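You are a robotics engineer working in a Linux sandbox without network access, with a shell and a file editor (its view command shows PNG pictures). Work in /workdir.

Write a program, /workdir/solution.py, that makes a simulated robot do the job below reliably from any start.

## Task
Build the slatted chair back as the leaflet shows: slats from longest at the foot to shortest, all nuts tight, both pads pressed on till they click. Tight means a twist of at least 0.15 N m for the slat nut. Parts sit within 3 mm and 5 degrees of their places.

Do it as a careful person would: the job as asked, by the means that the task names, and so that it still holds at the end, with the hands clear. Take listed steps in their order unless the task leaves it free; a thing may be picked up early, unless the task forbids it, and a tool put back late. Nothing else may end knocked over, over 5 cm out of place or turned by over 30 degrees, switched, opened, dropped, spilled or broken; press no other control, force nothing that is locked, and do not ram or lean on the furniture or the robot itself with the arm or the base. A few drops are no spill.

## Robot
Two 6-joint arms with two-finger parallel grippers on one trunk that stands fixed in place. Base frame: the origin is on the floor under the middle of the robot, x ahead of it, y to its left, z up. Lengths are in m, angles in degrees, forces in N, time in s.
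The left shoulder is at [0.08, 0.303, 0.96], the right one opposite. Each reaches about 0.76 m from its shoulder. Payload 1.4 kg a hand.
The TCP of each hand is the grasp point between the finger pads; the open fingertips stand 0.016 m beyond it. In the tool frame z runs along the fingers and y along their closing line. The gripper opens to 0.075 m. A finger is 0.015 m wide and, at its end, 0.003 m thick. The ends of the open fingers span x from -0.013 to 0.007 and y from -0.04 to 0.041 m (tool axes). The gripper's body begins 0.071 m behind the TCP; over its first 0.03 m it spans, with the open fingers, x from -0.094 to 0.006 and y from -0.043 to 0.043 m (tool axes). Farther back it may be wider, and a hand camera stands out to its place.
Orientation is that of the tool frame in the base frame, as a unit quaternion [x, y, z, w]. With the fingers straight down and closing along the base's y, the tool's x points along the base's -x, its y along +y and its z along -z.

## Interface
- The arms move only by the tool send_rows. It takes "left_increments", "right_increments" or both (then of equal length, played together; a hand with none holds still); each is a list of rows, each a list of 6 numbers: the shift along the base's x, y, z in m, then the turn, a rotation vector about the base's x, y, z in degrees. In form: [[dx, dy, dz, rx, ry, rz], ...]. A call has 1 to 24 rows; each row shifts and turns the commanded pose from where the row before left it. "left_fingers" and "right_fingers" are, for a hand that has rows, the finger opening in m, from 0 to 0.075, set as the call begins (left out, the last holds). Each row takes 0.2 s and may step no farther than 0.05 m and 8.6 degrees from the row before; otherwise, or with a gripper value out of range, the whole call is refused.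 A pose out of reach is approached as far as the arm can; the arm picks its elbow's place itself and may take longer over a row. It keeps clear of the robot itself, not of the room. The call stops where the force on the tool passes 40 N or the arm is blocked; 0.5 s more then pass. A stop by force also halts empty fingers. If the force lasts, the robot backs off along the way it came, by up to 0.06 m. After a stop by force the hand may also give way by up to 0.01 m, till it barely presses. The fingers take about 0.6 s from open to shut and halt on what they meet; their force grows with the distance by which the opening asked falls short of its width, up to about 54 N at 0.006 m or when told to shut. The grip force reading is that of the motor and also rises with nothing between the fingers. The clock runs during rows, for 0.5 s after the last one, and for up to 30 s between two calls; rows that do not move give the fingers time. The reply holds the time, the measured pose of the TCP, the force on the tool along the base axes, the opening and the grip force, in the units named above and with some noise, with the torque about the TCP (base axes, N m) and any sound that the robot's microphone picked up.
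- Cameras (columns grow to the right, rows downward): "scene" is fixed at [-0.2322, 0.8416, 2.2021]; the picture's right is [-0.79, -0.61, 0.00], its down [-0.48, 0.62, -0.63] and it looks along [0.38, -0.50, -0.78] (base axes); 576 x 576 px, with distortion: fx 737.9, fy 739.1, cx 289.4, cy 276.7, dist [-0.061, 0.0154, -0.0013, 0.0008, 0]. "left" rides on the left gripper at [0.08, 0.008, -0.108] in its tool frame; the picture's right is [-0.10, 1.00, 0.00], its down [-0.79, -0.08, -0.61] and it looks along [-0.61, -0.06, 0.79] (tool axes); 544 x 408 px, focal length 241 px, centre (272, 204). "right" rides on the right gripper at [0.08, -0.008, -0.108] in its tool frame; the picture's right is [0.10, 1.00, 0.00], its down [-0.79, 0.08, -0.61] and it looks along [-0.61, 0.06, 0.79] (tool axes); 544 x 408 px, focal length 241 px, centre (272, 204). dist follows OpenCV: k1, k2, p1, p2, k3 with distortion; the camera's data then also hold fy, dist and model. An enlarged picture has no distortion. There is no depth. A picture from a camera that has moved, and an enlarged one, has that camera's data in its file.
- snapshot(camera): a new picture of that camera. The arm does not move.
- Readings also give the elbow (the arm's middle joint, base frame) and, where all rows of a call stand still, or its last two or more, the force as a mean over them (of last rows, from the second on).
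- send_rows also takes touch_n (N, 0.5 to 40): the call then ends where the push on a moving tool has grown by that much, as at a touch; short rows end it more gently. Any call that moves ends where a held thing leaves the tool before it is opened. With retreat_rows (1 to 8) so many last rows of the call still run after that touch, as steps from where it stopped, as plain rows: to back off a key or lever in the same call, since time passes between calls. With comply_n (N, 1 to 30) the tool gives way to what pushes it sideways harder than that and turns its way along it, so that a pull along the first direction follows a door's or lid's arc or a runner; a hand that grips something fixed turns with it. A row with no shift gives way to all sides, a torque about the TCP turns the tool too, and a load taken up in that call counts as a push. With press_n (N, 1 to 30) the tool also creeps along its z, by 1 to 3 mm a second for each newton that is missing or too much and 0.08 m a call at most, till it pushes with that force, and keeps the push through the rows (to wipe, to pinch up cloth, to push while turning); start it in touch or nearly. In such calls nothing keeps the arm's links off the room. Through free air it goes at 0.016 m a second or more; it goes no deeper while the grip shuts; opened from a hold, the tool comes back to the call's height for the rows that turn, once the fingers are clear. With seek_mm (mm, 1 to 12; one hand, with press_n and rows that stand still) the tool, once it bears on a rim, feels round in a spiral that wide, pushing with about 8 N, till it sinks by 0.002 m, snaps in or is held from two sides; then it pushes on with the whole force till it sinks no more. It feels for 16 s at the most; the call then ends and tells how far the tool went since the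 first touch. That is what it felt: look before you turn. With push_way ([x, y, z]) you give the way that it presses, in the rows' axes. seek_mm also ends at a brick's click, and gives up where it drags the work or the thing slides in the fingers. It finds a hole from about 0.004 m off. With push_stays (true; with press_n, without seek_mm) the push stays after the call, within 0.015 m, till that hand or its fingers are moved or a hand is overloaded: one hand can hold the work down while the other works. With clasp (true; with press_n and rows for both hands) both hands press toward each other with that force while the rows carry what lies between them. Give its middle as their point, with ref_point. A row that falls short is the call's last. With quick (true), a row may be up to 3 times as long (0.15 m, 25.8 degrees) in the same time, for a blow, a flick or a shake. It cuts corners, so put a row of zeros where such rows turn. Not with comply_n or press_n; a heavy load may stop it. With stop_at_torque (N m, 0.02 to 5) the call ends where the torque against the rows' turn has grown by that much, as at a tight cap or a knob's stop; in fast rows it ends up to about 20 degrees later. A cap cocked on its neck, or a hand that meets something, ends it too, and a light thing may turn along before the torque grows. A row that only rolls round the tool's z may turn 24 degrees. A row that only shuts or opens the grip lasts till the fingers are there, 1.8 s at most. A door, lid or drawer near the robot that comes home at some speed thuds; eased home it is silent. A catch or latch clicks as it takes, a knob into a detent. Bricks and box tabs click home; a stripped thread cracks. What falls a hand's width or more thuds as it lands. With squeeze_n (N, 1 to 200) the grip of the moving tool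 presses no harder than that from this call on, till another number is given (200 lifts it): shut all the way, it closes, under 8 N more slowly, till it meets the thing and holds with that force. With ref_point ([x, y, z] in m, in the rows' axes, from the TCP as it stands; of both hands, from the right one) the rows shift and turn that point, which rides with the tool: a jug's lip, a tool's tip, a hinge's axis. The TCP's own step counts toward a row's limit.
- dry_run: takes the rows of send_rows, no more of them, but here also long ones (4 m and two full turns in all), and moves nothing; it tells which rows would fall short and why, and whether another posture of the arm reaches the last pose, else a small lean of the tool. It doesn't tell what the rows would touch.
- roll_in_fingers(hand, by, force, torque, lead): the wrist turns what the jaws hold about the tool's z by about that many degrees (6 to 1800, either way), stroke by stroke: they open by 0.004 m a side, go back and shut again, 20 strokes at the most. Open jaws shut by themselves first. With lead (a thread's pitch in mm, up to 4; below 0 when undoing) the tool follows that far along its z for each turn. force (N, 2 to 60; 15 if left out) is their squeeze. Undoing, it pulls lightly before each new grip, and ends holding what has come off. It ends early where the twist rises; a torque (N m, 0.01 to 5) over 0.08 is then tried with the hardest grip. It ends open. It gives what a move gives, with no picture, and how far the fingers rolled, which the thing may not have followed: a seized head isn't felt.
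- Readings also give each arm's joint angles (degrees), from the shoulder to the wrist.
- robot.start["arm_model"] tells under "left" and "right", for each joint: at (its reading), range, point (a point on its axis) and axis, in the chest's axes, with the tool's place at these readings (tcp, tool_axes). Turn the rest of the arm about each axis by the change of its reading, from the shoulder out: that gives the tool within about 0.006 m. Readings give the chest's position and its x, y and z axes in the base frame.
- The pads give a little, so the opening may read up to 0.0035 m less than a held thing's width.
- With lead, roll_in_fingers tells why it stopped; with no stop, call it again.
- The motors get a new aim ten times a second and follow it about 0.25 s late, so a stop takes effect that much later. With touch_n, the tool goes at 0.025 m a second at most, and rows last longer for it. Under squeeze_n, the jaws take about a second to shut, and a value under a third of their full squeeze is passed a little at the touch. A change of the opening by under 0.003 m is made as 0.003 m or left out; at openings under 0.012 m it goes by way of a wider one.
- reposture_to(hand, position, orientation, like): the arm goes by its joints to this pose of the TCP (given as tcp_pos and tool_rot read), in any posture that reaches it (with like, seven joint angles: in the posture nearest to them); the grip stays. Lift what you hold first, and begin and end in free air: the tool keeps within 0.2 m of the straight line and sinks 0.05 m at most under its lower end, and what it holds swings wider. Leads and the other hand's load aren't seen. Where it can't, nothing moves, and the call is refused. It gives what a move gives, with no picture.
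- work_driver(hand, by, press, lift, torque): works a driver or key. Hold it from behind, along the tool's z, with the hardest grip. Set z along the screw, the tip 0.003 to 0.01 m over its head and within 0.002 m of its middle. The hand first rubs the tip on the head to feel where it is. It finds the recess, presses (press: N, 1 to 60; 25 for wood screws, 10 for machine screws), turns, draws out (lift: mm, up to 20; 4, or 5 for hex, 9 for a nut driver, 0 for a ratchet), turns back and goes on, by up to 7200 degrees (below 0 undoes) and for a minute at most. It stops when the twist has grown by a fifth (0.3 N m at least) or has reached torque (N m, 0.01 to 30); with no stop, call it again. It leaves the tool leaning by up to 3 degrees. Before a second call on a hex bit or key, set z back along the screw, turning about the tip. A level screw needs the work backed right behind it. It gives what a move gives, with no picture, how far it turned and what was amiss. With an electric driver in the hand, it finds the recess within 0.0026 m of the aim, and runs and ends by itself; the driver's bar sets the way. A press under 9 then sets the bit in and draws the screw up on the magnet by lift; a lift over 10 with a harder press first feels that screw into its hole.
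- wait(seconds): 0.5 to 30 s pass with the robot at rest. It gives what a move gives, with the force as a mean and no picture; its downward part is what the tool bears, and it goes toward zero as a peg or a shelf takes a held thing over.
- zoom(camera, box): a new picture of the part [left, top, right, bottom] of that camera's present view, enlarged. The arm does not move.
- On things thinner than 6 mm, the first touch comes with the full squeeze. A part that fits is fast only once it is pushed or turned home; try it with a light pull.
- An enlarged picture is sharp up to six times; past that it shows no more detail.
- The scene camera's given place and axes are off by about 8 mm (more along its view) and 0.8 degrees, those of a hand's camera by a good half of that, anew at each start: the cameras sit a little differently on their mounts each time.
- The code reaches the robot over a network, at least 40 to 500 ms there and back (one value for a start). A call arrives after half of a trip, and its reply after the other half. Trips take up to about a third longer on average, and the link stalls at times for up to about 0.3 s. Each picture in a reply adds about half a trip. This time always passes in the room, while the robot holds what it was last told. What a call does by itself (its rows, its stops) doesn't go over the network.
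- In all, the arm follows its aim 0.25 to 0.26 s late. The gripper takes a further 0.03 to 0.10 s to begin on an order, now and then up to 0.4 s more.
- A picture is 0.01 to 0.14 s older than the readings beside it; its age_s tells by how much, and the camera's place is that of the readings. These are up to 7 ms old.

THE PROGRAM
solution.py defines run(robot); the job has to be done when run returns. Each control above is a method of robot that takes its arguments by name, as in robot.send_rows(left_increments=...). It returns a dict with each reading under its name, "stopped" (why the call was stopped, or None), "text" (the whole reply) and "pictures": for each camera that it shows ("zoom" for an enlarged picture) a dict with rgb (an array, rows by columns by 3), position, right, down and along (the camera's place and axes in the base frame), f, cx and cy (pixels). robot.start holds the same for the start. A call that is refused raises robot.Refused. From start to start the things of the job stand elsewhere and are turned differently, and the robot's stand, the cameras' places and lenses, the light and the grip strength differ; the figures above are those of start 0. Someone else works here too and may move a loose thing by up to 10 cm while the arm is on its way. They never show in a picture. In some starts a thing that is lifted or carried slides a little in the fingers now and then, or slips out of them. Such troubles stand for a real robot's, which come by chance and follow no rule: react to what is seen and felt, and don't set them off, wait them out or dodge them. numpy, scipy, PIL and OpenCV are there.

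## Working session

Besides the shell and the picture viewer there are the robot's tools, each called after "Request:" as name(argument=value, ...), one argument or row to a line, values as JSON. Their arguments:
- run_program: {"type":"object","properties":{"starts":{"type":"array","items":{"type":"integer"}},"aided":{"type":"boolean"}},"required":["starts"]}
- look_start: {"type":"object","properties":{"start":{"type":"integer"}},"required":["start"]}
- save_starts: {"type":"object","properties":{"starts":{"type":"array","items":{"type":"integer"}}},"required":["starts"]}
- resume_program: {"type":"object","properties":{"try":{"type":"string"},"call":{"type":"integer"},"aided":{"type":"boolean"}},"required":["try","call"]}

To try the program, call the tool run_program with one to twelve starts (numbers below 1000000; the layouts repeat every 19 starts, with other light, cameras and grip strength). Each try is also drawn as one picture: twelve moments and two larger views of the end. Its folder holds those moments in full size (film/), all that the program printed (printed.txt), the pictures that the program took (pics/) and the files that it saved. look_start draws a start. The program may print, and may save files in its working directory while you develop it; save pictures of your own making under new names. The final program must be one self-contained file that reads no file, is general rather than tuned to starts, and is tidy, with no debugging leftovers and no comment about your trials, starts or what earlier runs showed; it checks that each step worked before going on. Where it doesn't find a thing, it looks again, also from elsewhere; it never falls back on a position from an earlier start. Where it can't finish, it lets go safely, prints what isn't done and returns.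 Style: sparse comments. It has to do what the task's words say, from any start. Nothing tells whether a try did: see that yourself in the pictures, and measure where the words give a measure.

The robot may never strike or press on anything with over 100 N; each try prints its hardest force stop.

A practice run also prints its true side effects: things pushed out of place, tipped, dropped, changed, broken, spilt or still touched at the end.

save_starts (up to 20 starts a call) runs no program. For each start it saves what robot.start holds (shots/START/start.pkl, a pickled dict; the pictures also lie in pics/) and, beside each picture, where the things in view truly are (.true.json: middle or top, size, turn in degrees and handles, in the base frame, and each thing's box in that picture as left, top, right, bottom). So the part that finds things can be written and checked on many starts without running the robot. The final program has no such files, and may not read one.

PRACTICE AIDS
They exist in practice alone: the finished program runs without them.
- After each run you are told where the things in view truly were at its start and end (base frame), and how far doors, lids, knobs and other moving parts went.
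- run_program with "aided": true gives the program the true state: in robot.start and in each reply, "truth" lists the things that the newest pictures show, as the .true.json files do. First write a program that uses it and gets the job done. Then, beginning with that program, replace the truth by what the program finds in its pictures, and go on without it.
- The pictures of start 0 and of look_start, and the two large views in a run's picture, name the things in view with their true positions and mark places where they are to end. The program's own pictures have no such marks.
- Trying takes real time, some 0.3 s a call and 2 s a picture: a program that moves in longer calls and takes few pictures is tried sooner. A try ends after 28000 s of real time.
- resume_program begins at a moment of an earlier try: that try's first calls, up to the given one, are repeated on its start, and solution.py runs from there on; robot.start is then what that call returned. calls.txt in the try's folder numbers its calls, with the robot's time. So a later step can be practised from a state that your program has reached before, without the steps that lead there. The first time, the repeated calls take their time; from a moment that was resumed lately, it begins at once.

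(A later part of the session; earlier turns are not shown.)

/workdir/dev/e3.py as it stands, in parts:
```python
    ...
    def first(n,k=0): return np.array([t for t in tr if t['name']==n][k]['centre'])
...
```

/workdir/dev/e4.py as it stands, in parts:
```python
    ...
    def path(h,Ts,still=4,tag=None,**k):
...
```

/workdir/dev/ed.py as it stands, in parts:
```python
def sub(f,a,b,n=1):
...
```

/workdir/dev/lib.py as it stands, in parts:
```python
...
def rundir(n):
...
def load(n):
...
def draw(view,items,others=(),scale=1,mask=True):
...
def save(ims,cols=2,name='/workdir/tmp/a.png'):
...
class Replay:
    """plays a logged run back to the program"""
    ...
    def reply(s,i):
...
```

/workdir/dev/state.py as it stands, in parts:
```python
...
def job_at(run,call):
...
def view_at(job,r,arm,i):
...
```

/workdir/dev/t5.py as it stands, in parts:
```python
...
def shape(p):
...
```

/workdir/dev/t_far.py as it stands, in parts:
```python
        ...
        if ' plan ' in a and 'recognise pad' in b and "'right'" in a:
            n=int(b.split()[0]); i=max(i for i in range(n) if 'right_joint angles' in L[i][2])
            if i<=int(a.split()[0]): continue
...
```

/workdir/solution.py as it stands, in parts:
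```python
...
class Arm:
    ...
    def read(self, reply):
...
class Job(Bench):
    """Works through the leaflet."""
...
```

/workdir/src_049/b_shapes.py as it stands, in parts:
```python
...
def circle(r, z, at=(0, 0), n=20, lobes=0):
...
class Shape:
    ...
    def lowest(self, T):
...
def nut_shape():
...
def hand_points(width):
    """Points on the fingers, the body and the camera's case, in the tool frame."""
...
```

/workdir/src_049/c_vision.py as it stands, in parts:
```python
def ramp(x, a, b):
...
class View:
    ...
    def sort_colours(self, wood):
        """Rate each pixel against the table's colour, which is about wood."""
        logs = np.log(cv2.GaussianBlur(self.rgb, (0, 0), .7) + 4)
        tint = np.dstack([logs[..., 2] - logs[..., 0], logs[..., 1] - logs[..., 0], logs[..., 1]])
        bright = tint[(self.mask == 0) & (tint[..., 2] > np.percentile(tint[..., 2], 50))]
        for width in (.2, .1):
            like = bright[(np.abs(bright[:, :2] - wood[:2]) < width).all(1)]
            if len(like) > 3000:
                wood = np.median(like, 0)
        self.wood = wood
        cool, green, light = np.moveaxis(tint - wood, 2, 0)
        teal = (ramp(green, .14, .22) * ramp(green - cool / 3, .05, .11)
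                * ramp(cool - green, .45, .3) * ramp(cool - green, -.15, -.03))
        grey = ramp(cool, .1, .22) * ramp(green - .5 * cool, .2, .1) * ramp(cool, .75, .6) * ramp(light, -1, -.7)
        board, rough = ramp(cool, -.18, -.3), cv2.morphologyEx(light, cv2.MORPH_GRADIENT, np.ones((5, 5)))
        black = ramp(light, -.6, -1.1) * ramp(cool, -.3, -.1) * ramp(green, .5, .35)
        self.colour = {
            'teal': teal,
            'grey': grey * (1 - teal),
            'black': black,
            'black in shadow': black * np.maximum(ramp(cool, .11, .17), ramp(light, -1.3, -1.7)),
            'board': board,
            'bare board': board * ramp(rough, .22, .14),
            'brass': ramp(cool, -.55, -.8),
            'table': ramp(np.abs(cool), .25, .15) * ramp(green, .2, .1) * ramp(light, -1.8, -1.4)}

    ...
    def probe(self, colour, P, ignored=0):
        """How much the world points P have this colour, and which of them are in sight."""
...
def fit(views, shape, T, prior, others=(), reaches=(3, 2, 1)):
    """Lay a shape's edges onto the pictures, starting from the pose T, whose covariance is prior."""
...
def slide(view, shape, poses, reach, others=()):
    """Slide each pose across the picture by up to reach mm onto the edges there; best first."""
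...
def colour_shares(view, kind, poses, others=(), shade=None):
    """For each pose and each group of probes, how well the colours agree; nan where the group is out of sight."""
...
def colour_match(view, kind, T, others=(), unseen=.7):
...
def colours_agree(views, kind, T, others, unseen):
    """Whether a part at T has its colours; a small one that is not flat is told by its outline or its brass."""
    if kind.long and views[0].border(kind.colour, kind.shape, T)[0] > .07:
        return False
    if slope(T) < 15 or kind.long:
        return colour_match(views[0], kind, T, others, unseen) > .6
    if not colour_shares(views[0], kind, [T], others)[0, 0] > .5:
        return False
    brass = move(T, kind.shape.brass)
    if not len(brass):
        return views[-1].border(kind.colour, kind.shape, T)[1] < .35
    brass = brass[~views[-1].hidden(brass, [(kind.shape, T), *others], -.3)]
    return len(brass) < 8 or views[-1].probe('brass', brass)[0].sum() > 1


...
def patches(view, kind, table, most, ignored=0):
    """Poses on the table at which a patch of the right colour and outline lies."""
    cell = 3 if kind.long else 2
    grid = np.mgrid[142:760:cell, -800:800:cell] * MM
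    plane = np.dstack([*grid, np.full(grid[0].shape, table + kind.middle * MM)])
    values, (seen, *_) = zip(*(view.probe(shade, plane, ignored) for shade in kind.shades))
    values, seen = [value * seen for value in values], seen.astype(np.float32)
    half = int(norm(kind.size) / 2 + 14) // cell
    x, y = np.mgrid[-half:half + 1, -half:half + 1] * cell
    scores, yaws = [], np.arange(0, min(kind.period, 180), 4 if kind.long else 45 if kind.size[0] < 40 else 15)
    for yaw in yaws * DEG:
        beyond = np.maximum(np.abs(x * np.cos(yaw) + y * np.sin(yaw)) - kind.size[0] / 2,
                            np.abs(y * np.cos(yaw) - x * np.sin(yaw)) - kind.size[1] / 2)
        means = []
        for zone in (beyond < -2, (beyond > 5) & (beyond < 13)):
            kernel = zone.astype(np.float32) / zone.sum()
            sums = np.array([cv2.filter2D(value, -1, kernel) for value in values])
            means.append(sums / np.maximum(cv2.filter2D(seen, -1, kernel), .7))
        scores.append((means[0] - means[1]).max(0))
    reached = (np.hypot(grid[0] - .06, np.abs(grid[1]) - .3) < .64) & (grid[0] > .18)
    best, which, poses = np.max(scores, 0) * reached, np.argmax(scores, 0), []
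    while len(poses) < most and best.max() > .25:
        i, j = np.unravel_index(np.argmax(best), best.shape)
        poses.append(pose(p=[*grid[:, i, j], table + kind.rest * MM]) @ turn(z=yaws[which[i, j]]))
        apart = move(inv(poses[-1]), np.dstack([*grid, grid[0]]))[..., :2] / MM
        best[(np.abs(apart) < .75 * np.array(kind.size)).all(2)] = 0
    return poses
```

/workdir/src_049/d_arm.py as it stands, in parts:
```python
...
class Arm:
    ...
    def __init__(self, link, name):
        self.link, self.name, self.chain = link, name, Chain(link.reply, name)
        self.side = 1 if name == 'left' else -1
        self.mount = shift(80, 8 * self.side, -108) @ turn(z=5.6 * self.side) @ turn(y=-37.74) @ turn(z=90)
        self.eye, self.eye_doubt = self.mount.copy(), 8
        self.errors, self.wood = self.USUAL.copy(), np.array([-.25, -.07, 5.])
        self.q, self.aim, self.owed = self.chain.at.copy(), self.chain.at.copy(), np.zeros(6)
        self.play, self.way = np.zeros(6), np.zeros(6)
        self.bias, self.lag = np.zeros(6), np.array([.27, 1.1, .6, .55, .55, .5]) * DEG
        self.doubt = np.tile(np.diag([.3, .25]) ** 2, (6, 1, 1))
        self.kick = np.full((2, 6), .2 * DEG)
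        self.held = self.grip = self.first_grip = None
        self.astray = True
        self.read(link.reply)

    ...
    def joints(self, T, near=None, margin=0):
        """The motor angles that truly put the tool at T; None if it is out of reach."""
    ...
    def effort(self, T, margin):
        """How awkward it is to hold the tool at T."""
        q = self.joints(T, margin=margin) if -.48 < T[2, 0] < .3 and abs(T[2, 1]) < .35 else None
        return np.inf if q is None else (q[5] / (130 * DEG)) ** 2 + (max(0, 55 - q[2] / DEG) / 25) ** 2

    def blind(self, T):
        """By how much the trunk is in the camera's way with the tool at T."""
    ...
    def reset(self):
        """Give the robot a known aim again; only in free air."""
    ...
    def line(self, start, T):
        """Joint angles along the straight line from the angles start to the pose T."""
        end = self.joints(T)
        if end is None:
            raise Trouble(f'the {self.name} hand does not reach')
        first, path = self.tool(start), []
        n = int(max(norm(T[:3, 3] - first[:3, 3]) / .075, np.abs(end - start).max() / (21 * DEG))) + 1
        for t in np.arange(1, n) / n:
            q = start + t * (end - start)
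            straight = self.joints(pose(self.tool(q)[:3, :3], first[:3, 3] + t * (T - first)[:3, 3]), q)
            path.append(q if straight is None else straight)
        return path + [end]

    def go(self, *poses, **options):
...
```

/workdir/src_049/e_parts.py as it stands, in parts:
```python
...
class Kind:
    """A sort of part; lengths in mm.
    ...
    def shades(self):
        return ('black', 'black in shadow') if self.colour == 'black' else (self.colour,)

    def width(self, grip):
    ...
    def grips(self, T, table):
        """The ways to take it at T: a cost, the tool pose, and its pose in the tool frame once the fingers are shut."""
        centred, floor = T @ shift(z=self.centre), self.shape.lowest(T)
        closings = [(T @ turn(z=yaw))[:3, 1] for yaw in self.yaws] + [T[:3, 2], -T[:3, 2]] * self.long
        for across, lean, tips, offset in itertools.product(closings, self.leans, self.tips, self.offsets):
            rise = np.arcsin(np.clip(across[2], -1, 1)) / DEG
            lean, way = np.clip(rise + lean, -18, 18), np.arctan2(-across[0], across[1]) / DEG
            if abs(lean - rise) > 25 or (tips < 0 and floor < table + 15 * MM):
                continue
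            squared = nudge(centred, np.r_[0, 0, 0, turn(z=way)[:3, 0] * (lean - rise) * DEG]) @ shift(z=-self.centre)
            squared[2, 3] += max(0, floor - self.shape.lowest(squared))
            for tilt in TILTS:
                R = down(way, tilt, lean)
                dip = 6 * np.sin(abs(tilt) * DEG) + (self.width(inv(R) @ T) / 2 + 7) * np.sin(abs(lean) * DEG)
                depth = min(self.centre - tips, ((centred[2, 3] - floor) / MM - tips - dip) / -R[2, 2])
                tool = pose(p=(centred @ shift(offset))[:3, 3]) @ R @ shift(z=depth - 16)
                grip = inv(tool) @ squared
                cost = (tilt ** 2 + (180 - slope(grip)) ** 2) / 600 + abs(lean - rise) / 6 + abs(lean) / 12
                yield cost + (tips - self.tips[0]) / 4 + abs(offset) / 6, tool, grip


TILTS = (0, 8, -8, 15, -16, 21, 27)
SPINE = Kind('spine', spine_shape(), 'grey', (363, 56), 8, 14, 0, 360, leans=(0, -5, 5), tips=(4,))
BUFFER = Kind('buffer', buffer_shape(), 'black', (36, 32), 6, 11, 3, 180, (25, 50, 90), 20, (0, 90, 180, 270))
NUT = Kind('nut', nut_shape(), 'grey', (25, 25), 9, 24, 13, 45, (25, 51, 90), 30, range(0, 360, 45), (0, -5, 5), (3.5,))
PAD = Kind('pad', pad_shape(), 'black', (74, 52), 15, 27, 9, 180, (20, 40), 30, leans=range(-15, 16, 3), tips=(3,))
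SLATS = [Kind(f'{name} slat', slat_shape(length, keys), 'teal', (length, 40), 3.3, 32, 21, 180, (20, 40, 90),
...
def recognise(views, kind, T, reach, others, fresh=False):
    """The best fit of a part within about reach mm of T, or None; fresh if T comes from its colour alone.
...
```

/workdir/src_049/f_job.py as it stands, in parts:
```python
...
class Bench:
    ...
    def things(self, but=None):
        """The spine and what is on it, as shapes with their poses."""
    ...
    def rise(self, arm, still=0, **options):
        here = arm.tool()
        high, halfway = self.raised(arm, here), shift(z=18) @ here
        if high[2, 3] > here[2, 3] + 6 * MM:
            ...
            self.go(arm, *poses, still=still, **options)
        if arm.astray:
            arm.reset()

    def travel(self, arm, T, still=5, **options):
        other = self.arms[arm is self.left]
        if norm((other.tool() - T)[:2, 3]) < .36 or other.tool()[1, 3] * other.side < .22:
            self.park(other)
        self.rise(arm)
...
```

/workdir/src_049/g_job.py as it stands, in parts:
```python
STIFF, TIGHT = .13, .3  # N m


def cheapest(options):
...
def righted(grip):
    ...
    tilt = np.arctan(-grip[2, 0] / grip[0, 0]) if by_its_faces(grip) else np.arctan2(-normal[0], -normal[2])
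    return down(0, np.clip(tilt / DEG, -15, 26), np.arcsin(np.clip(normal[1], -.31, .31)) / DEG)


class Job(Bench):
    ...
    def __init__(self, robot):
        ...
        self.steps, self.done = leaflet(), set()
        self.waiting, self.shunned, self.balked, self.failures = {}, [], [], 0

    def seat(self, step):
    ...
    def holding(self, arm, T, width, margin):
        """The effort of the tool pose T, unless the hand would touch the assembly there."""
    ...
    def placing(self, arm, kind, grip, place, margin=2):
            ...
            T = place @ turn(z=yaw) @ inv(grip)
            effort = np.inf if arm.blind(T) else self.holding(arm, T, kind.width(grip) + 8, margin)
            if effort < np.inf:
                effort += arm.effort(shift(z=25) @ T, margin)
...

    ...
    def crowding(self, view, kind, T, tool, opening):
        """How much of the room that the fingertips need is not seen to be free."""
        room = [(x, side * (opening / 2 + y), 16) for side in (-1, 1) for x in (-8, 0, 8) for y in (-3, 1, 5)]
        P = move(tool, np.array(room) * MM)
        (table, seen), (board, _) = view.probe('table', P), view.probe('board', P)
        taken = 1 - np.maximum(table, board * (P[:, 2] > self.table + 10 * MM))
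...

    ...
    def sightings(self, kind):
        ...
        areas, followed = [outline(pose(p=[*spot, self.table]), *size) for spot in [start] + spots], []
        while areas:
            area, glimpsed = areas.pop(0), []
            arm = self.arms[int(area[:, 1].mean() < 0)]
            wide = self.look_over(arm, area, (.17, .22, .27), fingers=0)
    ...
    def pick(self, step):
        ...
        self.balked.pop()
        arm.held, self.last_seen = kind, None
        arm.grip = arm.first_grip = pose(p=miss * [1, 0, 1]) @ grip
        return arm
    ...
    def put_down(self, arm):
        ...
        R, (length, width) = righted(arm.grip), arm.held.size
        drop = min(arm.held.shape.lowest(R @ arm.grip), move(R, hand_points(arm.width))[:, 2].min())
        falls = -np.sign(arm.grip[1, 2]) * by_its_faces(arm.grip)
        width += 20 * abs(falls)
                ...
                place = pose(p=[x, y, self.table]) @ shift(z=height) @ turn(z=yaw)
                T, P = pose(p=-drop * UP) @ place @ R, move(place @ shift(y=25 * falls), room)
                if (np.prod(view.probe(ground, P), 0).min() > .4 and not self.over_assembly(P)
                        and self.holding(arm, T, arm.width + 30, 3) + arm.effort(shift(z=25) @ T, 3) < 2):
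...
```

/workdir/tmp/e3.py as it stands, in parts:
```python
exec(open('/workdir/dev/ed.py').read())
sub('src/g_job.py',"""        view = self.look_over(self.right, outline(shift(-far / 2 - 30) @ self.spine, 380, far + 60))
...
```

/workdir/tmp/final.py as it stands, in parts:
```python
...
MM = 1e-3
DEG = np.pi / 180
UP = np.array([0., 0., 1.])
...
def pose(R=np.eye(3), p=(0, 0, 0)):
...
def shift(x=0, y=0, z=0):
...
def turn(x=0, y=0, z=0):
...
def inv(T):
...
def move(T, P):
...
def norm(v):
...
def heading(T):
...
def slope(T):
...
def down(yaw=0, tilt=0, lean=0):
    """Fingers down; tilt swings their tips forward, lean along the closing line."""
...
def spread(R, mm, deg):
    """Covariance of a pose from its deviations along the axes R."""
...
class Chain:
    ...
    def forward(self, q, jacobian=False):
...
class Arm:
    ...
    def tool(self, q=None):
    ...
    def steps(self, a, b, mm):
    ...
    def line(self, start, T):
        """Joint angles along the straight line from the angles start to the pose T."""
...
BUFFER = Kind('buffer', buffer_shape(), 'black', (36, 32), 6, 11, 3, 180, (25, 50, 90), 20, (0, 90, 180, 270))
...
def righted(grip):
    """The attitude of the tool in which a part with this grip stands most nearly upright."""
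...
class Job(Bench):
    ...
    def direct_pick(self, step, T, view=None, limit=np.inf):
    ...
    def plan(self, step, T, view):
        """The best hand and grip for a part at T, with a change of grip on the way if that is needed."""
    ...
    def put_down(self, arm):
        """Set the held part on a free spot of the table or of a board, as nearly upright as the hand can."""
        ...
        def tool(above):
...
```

```bash
cd /workdir/dev; cat > t96.py <<'E'
from state import *
job,r=job_at('49_96',113)
arm=job.right
v=view_at(job,r,arm,113)
print(job.table, job.origin)
pickle.dump(0,open('/workdir/tmp/x.pkl','wb'))
step=job.steps[1]
for y in (-.56,-.52,-.48,-.44,-.40,-.3):
    row=[]
    for x in (.08,.10,.12,.14,.16,.18):
        cs=[]
        for yaw in (10,55):
            T=pose(p=[x,y,job.table+.002])@turn(z=yaw)
            cs.append(job.direct_pick(step,T)[0])
        row.append('%5.1f/%5.1f'%tuple(cs))
    print(y,*row,flush=True)
E
time python3 t96.py 2>&1 | tail -12 | cut -c1-200
```

```text
replayed to 113 log ends
0.7458607333025956 [ 0.31 -0.01]
-0.56   0.5/  0.4   0.5/  0.4   0.5/  0.4   0.5/  0.4   0.5/  0.5   0.5/  0.5
-0.52   0.5/  0.4   0.5/  0.4   0.5/  0.4   0.5/  0.5   0.5/  0.5   0.5/  0.5
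-0.48   inf/  inf   inf/  inf   1.3/  inf   0.7/  0.7   0.7/  0.5   0.5/  0.5
-0.44   inf/  inf   inf/  inf   inf/  inf   inf/  inf   1.2/  1.3   0.6/  1.3
-0.4   inf/  inf   inf/  inf   inf/  inf   inf/  inf   5.6/  inf   4.4/  5.9
-0.3   inf/  inf   inf/  inf   inf/  inf   inf/  inf   inf/  inf   6.2/  6.0
real	0m4.282s
user	0m4.168s
sys	0m0.155s
```

```bash
cd /workdir; ls -ld --time-style=full-iso runs/046* runs/048* runs/048*/printed.txt src_047 src_049 solution.py src/* | cut -c30-120
```

```text
96 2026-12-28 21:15:55.652787296 +0000 runs/046_start65
96 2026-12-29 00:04:24.729213680 +0000 runs/048_start77
 0 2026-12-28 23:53:06.269040070 +0000 runs/048_start77/printed.txt
21 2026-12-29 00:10:40.895673367 +0000 solution.py
99 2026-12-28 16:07:38.019898814 +0000 src/a_math.py
05 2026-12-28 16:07:38.022040435 +0000 src/b_shapes.py
93 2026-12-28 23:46:46.202709636 +0000 src/c_vision.py
94 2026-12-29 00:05:27.588457663 +0000 src/d_arm.py
51 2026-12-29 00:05:27.588100252 +0000 src/e_parts.py
68 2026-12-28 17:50:43.910133054 +0000 src/f_job.py
67 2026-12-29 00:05:27.588897153 +0000 src/g_job.py
96 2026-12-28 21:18:55.966247263 +0000 src_047
96 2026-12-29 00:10:40.903289453 +0000 src_049
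```

```bash
cd /workdir/dev; cat > t102b.py <<'E'
from state import *
job,r=job_at('49_102',35)
arm=job.left
def info(q):
    x,y,z=(arm.chain.forward(q)@shift(-38,0,-86))[:3,3]
    return q/DEG, round(norm(np.maximum([x-.11,abs(y)-.41,z-.865],0))/MM,1), arm.tool(q)[:3,3]/MM
T=pose(p=[.22,.58,np.clip(arm.tool()[2,3],.88,.93)])@down(50)
print(info(arm.q))
for q in arm.line(arm.q,T): print(info(q))
for i in (36,40,44,54):
    print(i,info(np.radians(np.array(r.L[i][2]['left_joint angles'])[arm.chain.used])))
print(arm.chain.low/DEG,arm.chain.high/DEG, arm.errors[6:12]/DEG)
E
python3 t102b.py 2>&1 | tail -22 | cut -c1-200; cd ..; grep -h "would meet" runs/04[0-9]_*/trace.txt | wc -l; grep -c "would meet" runs/04[0-9]_*/trace.txt | grep -v ":0"
```

```text
Traceback (most recent call last):
  File "/workdir/dev/t102b.py", line 2, in <module>
    job,r=job_at('49_102',35)
          ~~~~~~^^^^^^^^^^^^^
  File "/workdir/dev/state.py", line 10, in job_at
    st=[s for s in sts if s['n']<=call and not s['name'].startswith(('insert','tighten','click','recover'))][-1]
       ~~~~~~~~~~~~~~~~~~~~~~~~~~~~~~~~~~~~~~~~~~~~~~~~~~~~~~~~~~~~~~~~~~~~~~~~~~~~~~~~~~~~~~~~~~~~~~~~~~~~~^^^^
IndexError: list index out of range
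18
runs/040_start55/trace.txt:1
runs/043_start62/trace.txt:2
runs/048_start77/trace.txt:11
runs/049_start102/trace.txt:4
```

```bash
cd /workdir; for d in runs/047_* runs/049_*; do echo $d $(stat -c %y $d/trace.txt | cut -c12-19) $(stat -c %y $d/log.pkl | cut -c12-19) $(stat -c %y $d/calls.txt | cut -c12-19); done
```

```text
runs/047_start76 22:31:40 22:31:54 00:00:00
runs/047_start77 23:39:23 23:39:23 00:00:00
runs/047_start78 22:31:47 22:32:01 00:00:00
runs/047_start79 22:16:46 22:17:00 00:00:00
runs/047_start80 22:17:01 22:17:14 00:00:00
runs/047_start81 22:17:00 22:17:13 00:00:00
runs/047_start82 22:24:58 22:25:15 00:00:00
runs/047_start83 23:02:54 23:03:14 00:00:00
runs/047_start84 23:04:12 23:04:12 00:00:00
runs/047_start85 22:21:00 22:21:13 00:00:00
runs/047_start86 22:25:13 22:25:29 00:00:00
runs/047_start87 22:17:54 22:18:06 00:00:00
runs/049_start102 00:13:34 00:13:34 00:00:00
runs/049_start103 04:54:54 04:54:54 00:00:00
runs/049_start88 01:36:07 01:36:27 00:00:00
runs/049_start89 01:50:56 01:51:17 00:00:00
runs/049_start90 01:18:27 01:18:42 00:00:00
runs/049_start91 01:37:26 01:37:45 00:00:00
runs/049_start92 01:19:04 01:19:20 00:00:00
runs/049_start93 01:15:25 01:15:43 00:00:00
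runs/049_start94 01:55:28 01:55:49 00:00:00
runs/049_start95 01:21:23 01:21:39 00:00:00
runs/049_start96 03:28:14 03:28:14 00:00:00
runs/049_start97 01:25:47 01:26:05 00:00:00
```

```bash
cd /workdir/dev; cat > t102b.py <<'E'
from state import *
r=Replay('49_102',35); G={}
src=open(rundir('49_102')+'/solution.py').read()
cwd=os.getcwd(); os.chdir('/workdir/tmp'); open('trace.txt','w'); exec(compile(src,'program.py','exec'),G)
try: G['run'](r)
except End as e: print(r.n,e)
os.chdir(cwd); old=G['_G']['job']
pickle.dump([(a.errors,a.eye,a.q) for a in old.arms],open('/workdir/tmp/arm102.pkl','wb'))
E
python3 t102b.py 2>&1 | tail -3 | cut -c1-200
cat > t102c.py <<'E'
from lib import *
r=Replay('49_102',35); job=Job(r)
for a,(e,eye,q) in zip(job.arms,pickle.load(open('/workdir/tmp/arm102.pkl','rb'))): a.errors,a.eye,a.q=e,eye,q
arm=job.left
def info(q):
    x,y,z=(arm.chain.forward(q)@shift(-38,0,-86))[:3,3]
    return q/DEG, round(norm(np.maximum([x-.11,abs(y)-.41,z-.865],0))/MM,1), arm.tool(q)[:3,3]/MM
T=pose(p=[.22,.58,np.clip(arm.tool()[2,3],.88,.93)])@down(50)
print(*info(arm.q))
for q in arm.line(arm.q,T): print(*info(q))
for i in (36,40,44,54):
    print(i,*info(np.radians(np.array(r.L[i][2]['left_joint angles'])[arm.chain.used])))
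print(arm.chain.low/DEG,arm.chain.high/DEG, arm.errors[6:12]/DEG)
for run in ('40_55','43_62','48_77'):
    L=load(run)
    for i,(n,k,rep) in enumerate(L):
        if isinstance(rep,dict) and 'would meet' in rep.get('text',''):
            a=job.arms['right hand out' in rep['text']]; arm=a
            print(run,i,a.name,*info(np.radians(np.array(rep[a.name+'_joint angles'])[a.chain.used])))
E
python3 t102c.py 2>&1 | tail -32 | cut -c1-200
```

```text
35 log ends
[ 55.92  -6.85 135.37  28.72 105.45  35.39] 160.2 [218.97  87.84 881.44]
[ 45.07 -15.49 141.38  35.47 105.12  34.57] 163.9 [219.12 158.15 881.44]
[ 27.69 -22.16 145.32  40.7  102.66  27.35] 168.8 [219.27 228.46 881.44]
[  4.35 -23.27 145.89  42.95  99.07  14.23] 173.4 [219.41 298.77 881.44]
[-18.91 -16.44 141.69  42.64  96.09   1.14] 176.5 [219.56 369.08 881.44]
[-36.78  -4.29 132.17  43.09  94.46  -6.64] 182.9 [219.71 439.38 881.44]
[-49.32   9.7  117.69  46.93  93.34  -9.09] 215.6 [219.85 509.69 881.44]
[-58.32  24.43  98.5   54.6   91.83  -7.97] 267.2 [220.   580.   881.44]
36 [ 25.1 -22.5 145.   41.  102.4  26.4] 173.0 [222.88 235.48 883.72]
40 [ 24.  -22.8 145.1  41.1 101.7  25.8] 173.4 [222.75 237.56 883.94]
44 [ 18.2 -23.  144.7  41.7 101.   22.9] 178.9 [227.26 254.92 886.11]
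54 [ 16.3 -22.5 144.5  41.8 100.2  21.3] 179.9 [227.93 259.63 885.56]
[-148.  -88.    2.  -88.    2. -118.] [173. 118. 175.  88. 178. 118.] [-0.08  0.09  0.75  1.27 -1.18 -0.61]
40_55 244 left [-17.3 -13.9 138.9  48.6  89.2   5.4] 179.0 [216.96 339.57 886.55]
43_62 30 left [  6.  -15.5 143.8  41.1  98.7  23.3] 177.7 [229.09 285.5  869.53]
43_62 34 left [ -7.9 -13.5 142.2  42.3  96.6  14.9] 178.2 [226.72 327.28 870.81]
48_77 40 right [ 22.2  16.2 146.1  17.1  90.5  22.4] 154.3 [ 227.5  -215.27  757.51]
48_77 41 right [ 22.2  16.2 146.1  17.   90.5  22.4] 154.6 [ 227.88 -215.11  757.44]
48_77 42 right [ 22.2  16.2 146.1  17.   90.5  22.4] 154.6 [ 227.88 -215.11  757.44]
48_77 43 right [ 22.2  16.2 146.2  17.   90.5  22.4] 154.0 [ 227.15 -215.41  757.28]
48_77 44 right [ 22.2  16.2 146.2  17.   90.5  22.4] 154.0 [ 227.15 -215.41  757.28]
48_77 45 right [ 22.2  16.2 146.2  17.   90.5  22.4] 154.0 [ 227.15 -215.41  757.28]
48_77 46 right [ 22.2  16.2 146.2  17.   90.5  22.4] 154.0 [ 227.15 -215.41  757.28]
48_77 47 right [ 22.2  16.2 146.2  17.   90.5  22.4] 154.0 [ 227.15 -215.41  757.28]
48_77 48 right [ 22.2  16.2 146.2  17.   90.5  22.4] 154.0 [ 227.15 -215.41  757.28]
48_77 49 right [ 22.2  16.2 146.2  17.   90.6  22.4] 154.0 [ 227.26 -215.68  757.25]
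48_77 50 right [ 22.2  16.2 146.2  17.   90.6  22.4] 154.0 [ 227.26 -215.68  757.25]
```

```bash
cd /workdir/dev; cat > t102d.py <<'E'
from lib import *
pts=[];bad=[]
for run in ['40_55','43_62','49_102','49_96','49_103','47_77','49_88','49_89','49_90','49_91','49_92','49_93','49_94','49_95','49_97','47_83','47_84']:
    L=load(run)
    for i,(n,k,rep) in enumerate(L):
        if not isinstance(rep,dict) or 'left_tcp_pos' not in rep: continue
        for h,s in (('left',1),('right',-1)):
            if f'{h}_increments' not in k: continue
            T=pose(Rotation.from_quat(rep[h+'_tool_rot']).as_matrix(),rep[h+'_tcp_pos'])
            c=(T@shift(80,0,-108))[:3,3]*[1,s,1]
            row=[*(c/MM),*(T[:3,3]*[1,s,1]/MM),rep[h+'_joint angles'][1],rep[h+'_joint angles'][3]]
            (bad if 'would meet' in rep['text'] else pts).append(row)
pts=np.array(pts);bad=np.array(bad); print(bad)
d=np.hypot(pts[:,0]-80,pts[:,1]-303)
for p in pts[np.argsort(d)[:14]]: print(p)
print([(k,(d<k).sum()) for k in (60,70,80,90,100,110,120)],len(d))
import matplotlib; matplotlib.use('agg'); import matplotlib.pyplot as plt
m=pts[:,0]<220
plt.figure(figsize=(11,5)); plt.scatter(pts[m,1],pts[m,0],c=pts[m,2],s=8); plt.colorbar(); plt.scatter(bad[:,1],bad[:,0],c='r',marker='x'); plt.grid(); plt.savefig('/workdir/tmp/a.png',dpi=80)
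E
python3 t102d.py 2>&1 | tail -32 | cut -c1-200
```

```text
[[144.06 313.13 980.08 229.3  346.   881.5  -13.9  138.9 ]
 [147.56 250.71 951.88 243.2  288.4  865.3  -15.5  143.8 ]
 [152.08 287.44 957.15 239.5  332.8  865.7  -13.5  142.2 ]
 [125.64 223.56 954.26 237.6  235.1  880.8  -22.5  145.  ]
 [126.06 225.53 955.14 237.7  237.1  881.2  -22.8  145.1 ]
 [132.04 237.92 958.23 242.1  255.8  883.2  -23.   144.7 ]
 [133.88 242.83 959.5  243.   260.7  883.1  -22.5  144.5 ]]
[ 138.5   310.75 1048.24  236.3   298.2   956.9   -20.7   126.  ]
[ 139.65  312.02 1012.08  217.6   297.2   903.6   -11.6   133.  ]
[ 141.17  310.83 1015.47  219.4   296.7   907.1   -11.7   132.1 ]
[ 142.22  310.73 1013.04  220.6   295.7   904.9   -11.3   132.4 ]
[ 142.62  311.19 1010.64  221.6   295.7   903.    -11.3   132.8 ]
[ 142.85  314.66 1050.11  237.4   298.9   955.9   -18.5   124.8 ]
[145.47 311.54 978.49 230.6  346.4  880.5  -13.9  139.  ]
[ 145.66  313.25 1047.25  239.8   297.1   952.7   -17.8   125.1 ]
[147.47 312.34 979.65 233.5  347.6  882.6  -13.8  138.4 ]
[ 149.16  304.4  1095.34  251.7   293.8  1009.1   -19.3   113.5 ]
[ 150.18  303.59 1097.73  252.2   293.7  1010.8   -18.8   112.6 ]
[ 151.11  305.5  1095.22  254.    295.7  1009.3   -19.    113.2 ]
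[ 151.97  306.   1097.32  254.    296.1  1010.4   -18.5   112.6 ]
[ 143.06  267.59 1111.69  224.8   268.7  1005.    -13.4   110.6 ]
[(60, np.int64(1)), (70, np.int64(10)), (80, np.int64(28)), (90, np.int64(105)), (100, np.int64(130)), (110, np.int64(228)), (120, np.int64(352))] 20473
Traceback (most recent call last):
  File "/workdir/dev/t102d.py", line 17, in <module>
    import matplotlib; matplotlib.use('agg'); import matplotlib.pyplot as plt
    ^^^^^^^^^^^^^^^^^
ModuleNotFoundError: No module named 'matplotlib'
```

```bash
cd /workdir; cat > tmp/edit1.py <<'E'
exec(open('/workdir/dev/ed.py').read())
sub('src/d_arm.py',"""        q = self.joints(T, margin=margin) if -.48 < T[2, 0] < .3 and abs(T[2, 1]) < .35 else None
""","""        q = self.joints(T, margin=margin)
""")
sub('src/d_arm.py','''        """Joint angles along the straight line from the angles start to the pose T."""''',
 '''        """Joint angles along the line from the angles start to the pose T, bent round the robot's own body."""''')
sub('src/d_arm.py',"""            straight = self.joints(pose(self.tool(q)[:3, :3], first[:3, 3] + t * (T - first)[:3, 3]), q)
            path.append(q if straight is None else straight)
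""","""            straight = pose(self.tool(q)[:3, :3], first[:3, 3] + t * (T - first)[:3, 3])
            poses = [shift(ahead) @ straight for ahead in range(0, 71, 7)]
            ways = (self.joints(U, q) for U in poses if norm((U @ self.eye)[:3, 3] - self.shoulder) > .11)
            path.append(next((way for way in ways if way is not None), q))
""")
sub('src/d_arm.py',"""        self.side = 1 if name == 'left' else -1
""","""        self.side = 1 if name == 'left' else -1
        self.shoulder = np.r_[self.chain.point[0, :2], link.reply['chest position'][2]]
""")
sub('src/f_job.py',"""        if arm.astray:
            arm.reset()
""","""        if arm.astray:
            try:
                arm.reset()
            except Trouble:
                arm.go(shift(30) @ arm.tool())
                arm.reset()
""")
sub('src/c_vision.py',"grid = np.mgrid[142:760:cell, -800:800:cell] * MM","grid = np.mgrid[82:760:cell, -800:800:cell] * MM")
sub('src/c_vision.py',"""    reached = (np.hypot(grid[0] - .06, np.abs(grid[1]) - .3) < .64) & (grid[0] > .18)
""","""    from_trunk = np.hypot(grid[0] - .11, np.maximum(np.abs(grid[1]) - .39, 0))
    reached = (np.hypot(grid[0] - .06, np.abs(grid[1]) - .3) < .64) & (grid[0] > .11) & (from_trunk > .066)
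""")
sub('src/e_parts.py',"""NUT = Kind('nut', nut_shape(), 'grey', (25, 25), 9, 24, 13, 45, (25, 51, 90), 30, range(0, 360, 45), (0, -5, 5), (3.5,))
""","""NUT = Kind('nut', nut_shape(), 'grey', (25, 25), 9, 24, 13, 45, (25, 51, 90, 180), 30, range(0, 360, 45), (0, -5, 5),
           tips=(3.5,))
""")
sub('src/e_parts.py',"            for tilt in TILTS:","            for tilt in (STEEP,) if slope(T) > OVERTURNED else TILTS:")
sub('src/e_parts.py',"TILTS = (0, 8, -8, 15, -16, 21, 27)\n","TILTS, STEEP, OVERTURNED = (0, 8, -8, 15, -16, 21, 27), 41, 150\n")
sub('src/g_job.py',"""    return down(0, np.clip(tilt / DEG, -15, 26), np.arcsin(np.clip(normal[1], -.31, .31)) / DEG)
""","""    tilt = np.clip(tilt / DEG, -STEEP if tilt < -120 * DEG else -15, 26)
    return down(0, tilt, np.arcsin(np.clip(normal[1], -.31, .31)) / DEG)
""")
sub('src/g_job.py',"""            effort = np.inf if arm.blind(T) else self.holding(arm, T, kind.width(grip) + 8, margin)
""","""            upright = -.48 < T[2, 0] < .3 and abs(T[2, 1]) < .35
            effort = self.holding(arm, T, kind.width(grip) + 8, margin) if upright and not arm.blind(T) else np.inf
""")
sub('src/g_job.py',"""        drop = min(arm.held.shape.lowest(R @ arm.grip), move(R, hand_points(arm.width))[:, 2].min())
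""","""        hand = move(R, hand_points(arm.width))
        drop = min(arm.held.shape.lowest(R @ arm.grip), hand[:, 2].min())
        low = hand[(hand[:, 2] < drop + 40 * MM) & (np.abs(hand[:, 0]) > 60 * MM)] * [1, 1, 0]
""")
sub('src/g_job.py',"""                T, P = pose(p=-drop * UP) @ place @ R, move(place @ shift(y=25 * falls), room)
""","""                T, P = pose(p=-drop * UP) @ place @ R, move(place @ shift(y=25 * falls), np.vstack([room, low]))
""")
sub('src/g_job.py',"""        self.waiting, self.shunned, self.balked, self.failures = {}, [], [], 0
""","""        self.waiting, self.shunned, self.balked = {}, [], []
        self.failures = self.looks = 0
""")
sub('src/g_job.py',"""        while areas:
            area, glimpsed = areas.pop(0), []
""","""        while areas and self.looks < MOST_LOOKS:
            area, glimpsed, self.looks = areas.pop(0), [], self.looks + 1
""")
sub('src/g_job.py',"        arm.held, self.last_seen = kind, None\n","        arm.held, self.last_seen, self.looks = kind, None, 0\n")
sub('src/g_job.py',"STIFF, TIGHT = .13, .3  # N m\n","STIFF, TIGHT = .13, .3  # N m\nMOST_LOOKS = 50  # for one part\n")
E
python3 tmp/edit1.py; cd dev; python3 t102c.py 2>&1 | head -10 | cut -c1-150
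cat > t103.py <<'E'
from state import *
job,r=job_at('49_103',1175)
job.looks=0
step=[s for s in job.steps if s.name=='nut 4'][0]
for wide,zoom in ((1186,1187),(1191,1193),(1182,1183)):
    job,r=job_at('49_103',wide); arm=job.right
    vs=[view_at(job,r,arm,wide),view_at(job,r,arm,zoom)]
    T=pose(p=[.462,-.353,.76243])
    f=recognise(vs,NUT,T,12,job.things(),True)
    print(wide,f and (f.score,f.count,f.T[:3,3]/MM,slope(f.T)))
    up=shift(z=9)
    gs=slide(vs[-1],NUT.shape,[T@up@turn(x=180)@turn(z=s)@inv(up) for s in (0,15,30)],12)
    for g in gs[:2]:
        f=fit(vs,NUT.shape,g,spread(np.eye(3),np.array([12,12,8]),10),job.things(),(5,3,1.5,1))
        print('   ',f.score,f.count,f.T[:3,3]/MM,slope(f.T),colour_shares(vs[0],NUT,[f.T]),colours_agree(vs,NUT,f.T,job.things(),0))
    if wide==1186: save([draw(vs[1],[(NUT.shape,f.T)])],1)
E
time python3 t103.py 2>&1 | tail -20 | cut -c1-200; sed -n 1,100p ../src/b_shapes.py | grep -n "def hole" -A12
```

```text
[ 55.92  -6.85 135.37  28.72 105.45  35.39] 160.2 [218.97  87.84 881.44]
[ 45.07 -15.49 141.38  35.47 105.12  34.57] 163.9 [219.12 158.15 881.44]
[ 23.99 -15.68 141.26  37.57 101.74  23.69] 191.3 [247.27 228.46 881.44]
[  3.39 -10.65 137.43  38.66  98.86  13.29] 214.4 [268.41 298.77 881.44]
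[-16.02  -8.17 135.42  40.89  96.58   4.01] 206.0 [254.56 369.07 881.44]
[-36.78  -4.29 132.17  43.09  94.46  -6.64] 182.9 [219.71 439.38 881.44]
[-49.32   9.7  117.69  46.93  93.34  -9.09] 215.6 [219.85 509.69 881.44]
[-58.32  24.43  98.5   54.6   91.83  -7.97] 267.2 [220.   580.   881.44]
36 [ 25.1 -22.5 145.   41.  102.4  26.4] 173.0 [222.88 235.48 883.72]
40 [ 24.  -22.8 145.1  41.1 101.7  25.8] 173.4 [222.75 237.56 883.94]
replayed to 1175 log ends
replayed to 1186 log ends
1186 None
    0.7317025304413587 334 [ 468.29 -353.56  773.2 ] 176.94981393192813 [[0.47 1.15]] False
    0.7334249679636415 334 [ 468.26 -353.57  773.25] 177.11265983561492 [[0.47 1.15]] False
replayed to 1191 log ends
1191 (np.float64(0.7018620163893315), 336, array([ 467.53, -353.12,  772.77]), np.float64(178.48770242745465))
    0.6910827412624759 336 [ 467.45 -353.14  772.91] 178.53405645774268 [[0.52 1.15]] True
    0.6916896174880438 336 [ 467.48 -353.11  772.9 ] 178.783936970664 [[0.52 1.15]] True
replayed to 1182 log ends
1182 None
    0.6812329550354269 224 [ 464.54 -352.29  777.27] 177.4218512750704 [[0.24 1.15]] False
    0.6429013924890034 219 [ 443.84 -348.48  794.53] 162.89503927953558 [[0.28 1.15]] False
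44:    def hole(self, top, bottom=None):
45-        N = unit(np.cross(UP, np.roll(top, -1, 0) - top))
46-        for j in range(len(top)):
47-            self.edge(top[j - 1], top[j], UP, N[j - 1], self.CREASE, -2)
48-            if bottom is not None:
49-                self.edge(bottom[j - 1], bottom[j], N[j - 1], -UP, self.OUTLINE, len(self.holes))
50-        if bottom is not None:
51-            self.holes.append((top * MM, N, bottom[0, 2] * MM))
52-
53-    def finish(self, inside=(), outside=(), brass=np.zeros((0, 3))):
54-        """inside and outside are groups of points that have, and have not, the thing's colour."""
55-        A = np.array(self.rows)
56-        self.P, self.D, self.N1, self.N2 = A[:, :3], A[:, 3:6], A[:, 6:9], A[:, 9:12]
real	1m25.563s
user	1m25.800s
sys	0m0.962s
```

```bash
cd /workdir; sed -n 1,43p src/b_shapes.py; sed -n 86,104p src/b_shapes.py; python3 -c "
import cv2
im=cv2.imread('tmp/a.png'); cv2.imwrite('tmp/a.png',cv2.resize(im[120:310,180:370],None,fx=4,fy=4))"
```

```text
def ring(w, h, r, z, at=(0, 0), n=5):
    """A rounded rectangle, anticlockwise."""
    a = (np.arange(4)[:, None] + np.linspace(0, 1, n)).ravel() * np.pi / 2
    corners = np.repeat([[1, 1], [-1, 1], [-1, -1], [1, -1]], n, 0) * [w / 2 - r, h / 2 - r]
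    return np.c_[corners + r * np.c_[np.cos(a), np.sin(a)] + at, np.full(4 * n, z)]


def circle(r, z, at=(0, 0), n=20, lobes=0):
    a = np.arange(n) * 2 * np.pi / n
    r = r - lobes * np.cos(8 * a)
    return np.c_[r * np.cos(a) + at[0], r * np.sin(a) + at[1], np.full(n, z)]


class Shape:
    """The edges of a thing and the convex solids that hide them; built in mm, kept in m."""
    NONE, OUTLINE, CREASE, FAINT, CORNER = range(5)

    def __init__(self, step):
        self.step, self.rows, self.solids, self.corners, self.holes = step, [], [], [], []

    def edge(self, a, b, n1, n2, kind, through=-1, step=None):
        n = max(1, int(norm(b - a) / (step or self.step) + .3))
        for t in (np.arange(n) + .5) / n:
            self.rows.append(np.r_[(a + t * (b - a)) * MM, unit(b - a), n1, n2, kind, through])

    def loft(self, rings, kinds, sides=True, step=None, solid=True):
        R = np.array(rings, float)
        E = np.roll(R, -1, 1) - R
        N = unit(np.cross(E[:-1] + E[1:], R[1:] - R[:-1]))
        for i, kind in enumerate(kinds):
            for j in range(R.shape[1] if kind else 0):
                below = N[i - 1, j] if i else UP if kind == self.CORNER else -UP
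                self.edge(R[i, j], R[i, j] + E[i, j], N[i, j] if i < len(N) else UP, below, kind, step=step)
        for i, j in np.ndindex(N.shape[:2] if sides else 0):
            if norm(R[i + 1, j] - R[i, j]) > 3:
                self.edge(R[i, j], R[i + 1, j], N[i, j], N[i, j - 1], self.OUTLINE)
        if solid:
            self.solid(R.reshape(-1, 3))

    def solid(self, points):
        self.corners.append(points * MM)
        self.solids.append(np.unique(ConvexHull(points * MM).equations.round(6), axis=0))

    def visible(self, eye):
        ray = unit(eye - self.P)
        a, b = (ray * self.N1).sum(1), (ray * self.N2).sum(1)
        seen = np.where(self.kind == self.CORNER, np.minimum(a, b) > .05,
                        (a * b < 0) | ((self.kind != self.OUTLINE) & (np.minimum(a, b) > 0)))
        plain = np.where(seen & (self.through == -1))[0]
        seen[plain] = ~self.hides(eye, self.P[plain])
        for k, hole in enumerate(self.holes):
            i = np.where(seen & (self.through == k))[0]
            seen[i] = self.through_hole(hole, eye, self.P[i], .5)
        return seen


class Group:
    """Several shapes, each with its pose, seen as one."""

    def __init__(self, members):
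        self.members = members
        self.P = np.vstack([move(T, shape.P) for shape, T in members])
```

View /workdir/tmp/a.png

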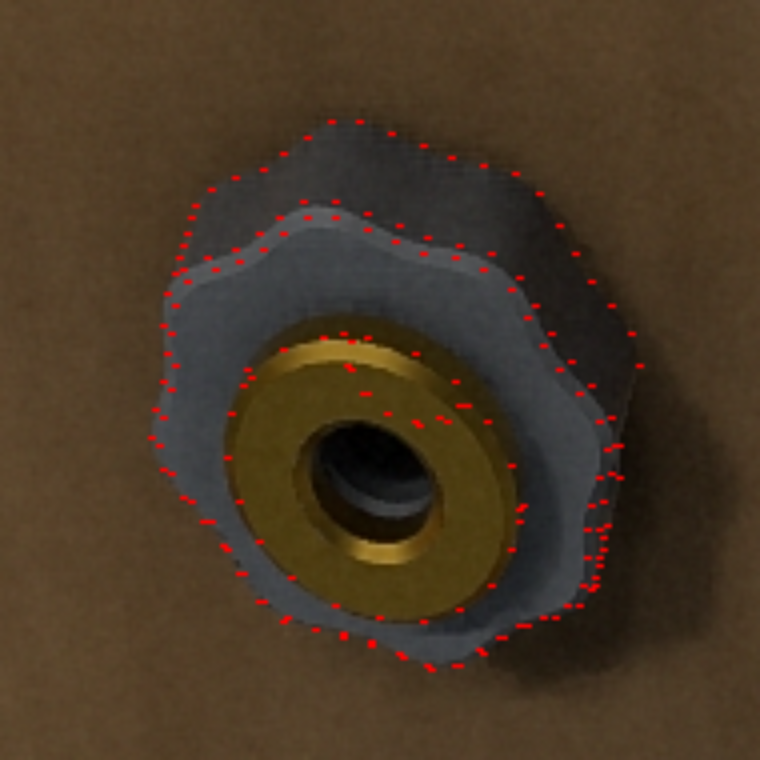

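```bash
cd /workdir; cat > tmp/edit2.py <<'E'
exec(open('/workdir/dev/ed.py').read())
sub('src/b_shapes.py',"""        plain = np.where(seen & (self.through == -1))[0]
""","""        seen &= (self.through != -2) | (a > -.3)
        plain = np.where(seen & (self.through == -1))[0]
""")
sub('src/c_vision.py',"""    if not colour_shares(views[0], kind, [T], others)[0, 0] > .5:
""","""    if slope(T) > OVERTURNED:
        return views[-1].probe('brass', move(T, circle(6, 0) * MM))[0].mean() > .4
    if not colour_shares(views[0], kind, [T], others)[0, 0] > .5:
""")
E
python3 tmp/edit2.py; cd dev
cat > t103.py <<'E'
from state import *
job,r=job_at('49_103',1191); arm=job.right; job.looks=0
step=[s for s in job.steps if s.name=='nut 4'][0]
def V(i):
    k=max(j for j in range(i+1) if 'right_joint angles' in r.L[j][2]); arm.read(r.L[k][2]); return view_at(job,r,arm,i)
for wide,zoom in ((1182,1183),(1186,1187),(1191,1193)):
    vs=[V(wide),V(zoom)]
    T=pose(p=[.462,-.353,.76243])
    f=recognise(vs,NUT,T,12,job.things(),True)
    print(wide,f and (f.score,f.count,f.T[:3,3]/MM,slope(f.T),vs[-1].probe('brass', move(f.T, circle(6, 0) * MM))[0].mean()))
g=recognise(vs,NUT,f.T,8,job.things()); print('again',g and (g.score,slope(g.T)))
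cost,arm,tool,grip=job.plan(step,f.T,vs[0]); print(cost,arm.name,tool[:3,3]/MM,heading(tool@turn(y=180)),slope(tool),slope(righted(grip)@grip))
print('lowest hand', (np.sort(move(tool,hand_points(40))[:,2])[[0]]-job.table)/MM, (move(tool,hand_points(40)[-35:])[:,2].min()-job.table)/MM)
for i in (1175,1177,1189):
    v=V(i); print(i,[(T[:2,3]/MM,round(colour_match(v,NUT,T,job.things(),0),2)) for T in patches(v,NUT,job.table,4) if T[1,3]<-.25])
arm.held,arm.grip,arm.width=NUT,grip,24.5
views=iter([V(1177),V(1189),V(1175)]); arm.width=24.5
job.look_over=lambda *a,**k: next(views)
def tr(a,T): print('put at',T[:3,3]/MM,heading(T@turn(y=180)),slope(T),slope(T@grip),(move(T,hand_points(25)[-134:])[:,2].min()-job.table)/MM,arm.joints(T)/DEG); raise End
job.travel=tr
try: job.put_down(arm)
except End: pass
job,r=job_at('49_96',113); arm=job.right
v=view_at(job,r,arm,113)
for T in patches(v,BUFFER,job.table,5): print(T[:3,3]/MM,colour_match(v,BUFFER,T,job.things(),0))
E
time python3 t103.py 2>&1 | tail -20 | cut -c1-260; sed -n 1,200p drv.py | grep -n "def _checkpoint" -A25 | head -50; cat build.py
```

```text
replayed to 1191 log ends
1182 (np.float64(0.7016863314405026), 197, array([ 466.67, -352.58,  775.54]), np.float64(177.9597815654801), np.float32(1.0))
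1186 (np.float64(0.7625166564205925), 306, array([ 468.03, -353.48,  773.71]), np.float64(177.66267413144595), np.float64(1.0))
1191 (np.float64(0.7313413746867605), 308, array([ 468.03, -352.91,  772.85]), np.float64(178.643879938873), np.float64(1.0))
again (np.float64(0.732598539447443), np.float64(178.71527210039676))
75.04853749702382 right [ 464.58 -365.22  778.54] 75.45146138105574 138.98176380289146 97.85137808497454
lowest hand [12.5] 32.22554998757532
1175 []
1177 []
1189 []
put at [ 300.   -520.    776.94] 29.999999999999996 139.0 97.85137808497454 19.42146253094279 [-23.42  59.88  84.91  62.15 120.96 -44.92]
replayed to 113 log ends
[ 214.   -336.    748.86] 1.0
[ 160.   -484.    748.86] 0.9981374740600586
[ 322.   -412.    748.86] 1.0
[ 476.   -254.    748.86] 0.6994791666666667
[ 442.   -304.    748.86] 0.7321491877237956
21:def _checkpoint(job,name):
22-    r=job.link.robot
23-    st=dict(name=name,n=r.n+(_STATE['n'] if _STATE else 0),model=job._model,job={k:_plain(v) for k,v in vars(job).items() if k not in('link','arms','left','right','steps','_model','random')},
24-        arms=[{k:_plain(v) for k,v in vars(a).items() if k not in('link','chain')} for a in job.arms])
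25-    open('checkpoints.txt','a').write(repr(st)+'\n')
26-def _make(robot):
27-    if _STATE: robot.start={**robot.start,**_STATE['model']}
28-    job=Job(robot); job._model={k:robot.start[k] for k in('arm_model','chest position')}
29-    if _STATE:
30-        for k,v in _STATE['job'].items(): setattr(job,k.replace('dropped','last_seen'),_back(v,job))
31-        for a,d in zip(job.arms,_STATE['arms']):
32-            for k,v in d.items(): setattr(a,k,_back(v,job))
33-        job.waiting=job.waiting if isinstance(job.waiting,dict) else {}; job.done=set(job.done)
34-        for a in job.arms: a.first_grip=a.grip if a.first_grip is None else a.first_grip
35-    _G['job']=job
36-    return job
37-_G={}
38-def _log(*a):
39-    r=_G['job'].link
40-    open('trace.txt','a').write(f"{r.robot.n:4d} {r.reply.get('time',0):6.1f} "+' '.join(str(x) for x in a)+'\n')
41-def _wrap(cls,name,after=None,before=None):
42-    fn=getattr(cls,name)
43-    @_ft.wraps(fn)
44-    def w(self,*a,**k):
45-        if before: before(self,*a,**k)
46-        try: out=fn(self,*a,**k)
"""build.py main.py [run checkpoint-name] -> solution.py"""
import sys,glob
src=''.join(open(f).read() for f in sorted(glob.glob('/workdir/src/*.py')))+open('/workdir/dev/rec.py').read()+open('/workdir/dev/drv.py').read()
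if len(sys.argv)>2:
    a,b=sys.argv[2].split('_'); d=glob.glob(f'/workdir/runs/{int(a):03d}_*start{b}')[0]
    st=[s for l in open(d+'/checkpoints.txt') for s in [eval(l,{'inf':1e999})] if s['name']==sys.argv[3]][int(sys.argv[4]) if len(sys.argv)>4 else 0]
    src+=f'_STATE={st!r}\n'; print('resume',d.split('/')[-1],'call',st['n'])
src+=open(sys.argv[1]).read()
compile(src,'solution.py','exec'); open('/workdir/solution.py','w').write(src)
real	1m0.239s
user	0m59.424s
sys	0m0.865s
```

```bash
cd /workdir; cat > tmp/edit3.py <<'E'
exec(open('/workdir/dev/ed.py').read())
sub('src/e_parts.py',"""        return ('black', 'black in shadow') if self.colour == 'black' else (self.colour,)
""","""        if self.colour == 'black':
            return 'black', 'black in shadow'
        return ('grey', 'grey or brass') if len(self.shape.brass) else (self.colour,)
""")
sub('src/c_vision.py',"""        black = ramp(light, -.6, -1.1) * ramp(cool, -.3, -.1) * ramp(green, .5, .35)
""","""        black = ramp(light, -.6, -1.1) * ramp(cool, -.3, -.1) * ramp(green, .5, .35)
        grey *= 1 - teal
""")
sub('src/c_vision.py',"""            'grey': grey * (1 - teal),
""","""            'grey': grey,
            'grey or brass': np.maximum(grey, cv2.dilate(ramp(cool, -.75, -1), np.ones((3, 3)))),
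""")
sub('src/g_job.py',"""        P = move(tool, np.array(room) * MM)
""","""        camera = [(x, y, -92) for x in (70, 100) for y in (-30, 0, 30) if slope(tool) < 145]
        P = move(tool, np.array(room + camera) * MM)
""")
sub('src/g_job.py','How much of the room that the fingertips need is','How much of the room that the fingertips and a low camera need is')
E
python3 tmp/edit3.py; cd dev
python3 - <<'E'
from lib import *
for s in (96,102): print(s,load(f'49_{s}')[0][2]['right_tcp_pos'],load(f'49_{s}')[0][2]['left_tcp_pos'])
E
cat > t103b.py <<'E'
from state import *
job,r=job_at('49_103',1191); arm=job.right; job.looks=0
def V(i):
    k=max(j for j in range(i+1) if 'right_joint angles' in r.L[j][2]); arm.read(r.L[k][2]); return view_at(job,r,arm,i)
for i in (1175,1177,1186,1189,1191,921):
    v=V(i); print(i,[(*(T[:2,3]/MM).round().tolist(),round(float(colour_match(v,NUT,T,job.things(),0)),2)) for T in patches(v,NUT,job.table,10) if T[1,3]<-.2])
E
python3 t103b.py 2>&1 | tail -8 | cut -c1-260
```

```text
96 [0.3061, -0.3016, 0.9905] [0.2706, 0.0388, 0.9946]
102 [0.2628, -0.4632, 0.9552] [0.3133, 0.1078, 0.9587]
replayed to 1191 log ends
1175 [(462.0, -354.0, 0.56)]
1177 [(220.0, -274.0, 0.53)]
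1186 [(462.0, -352.0, 0.71)]
1189 []
1191 [(462.0, -356.0, 0.72)]
921 [(518.0, -292.0, 1.0), (462.0, -354.0, 0.58)]
```

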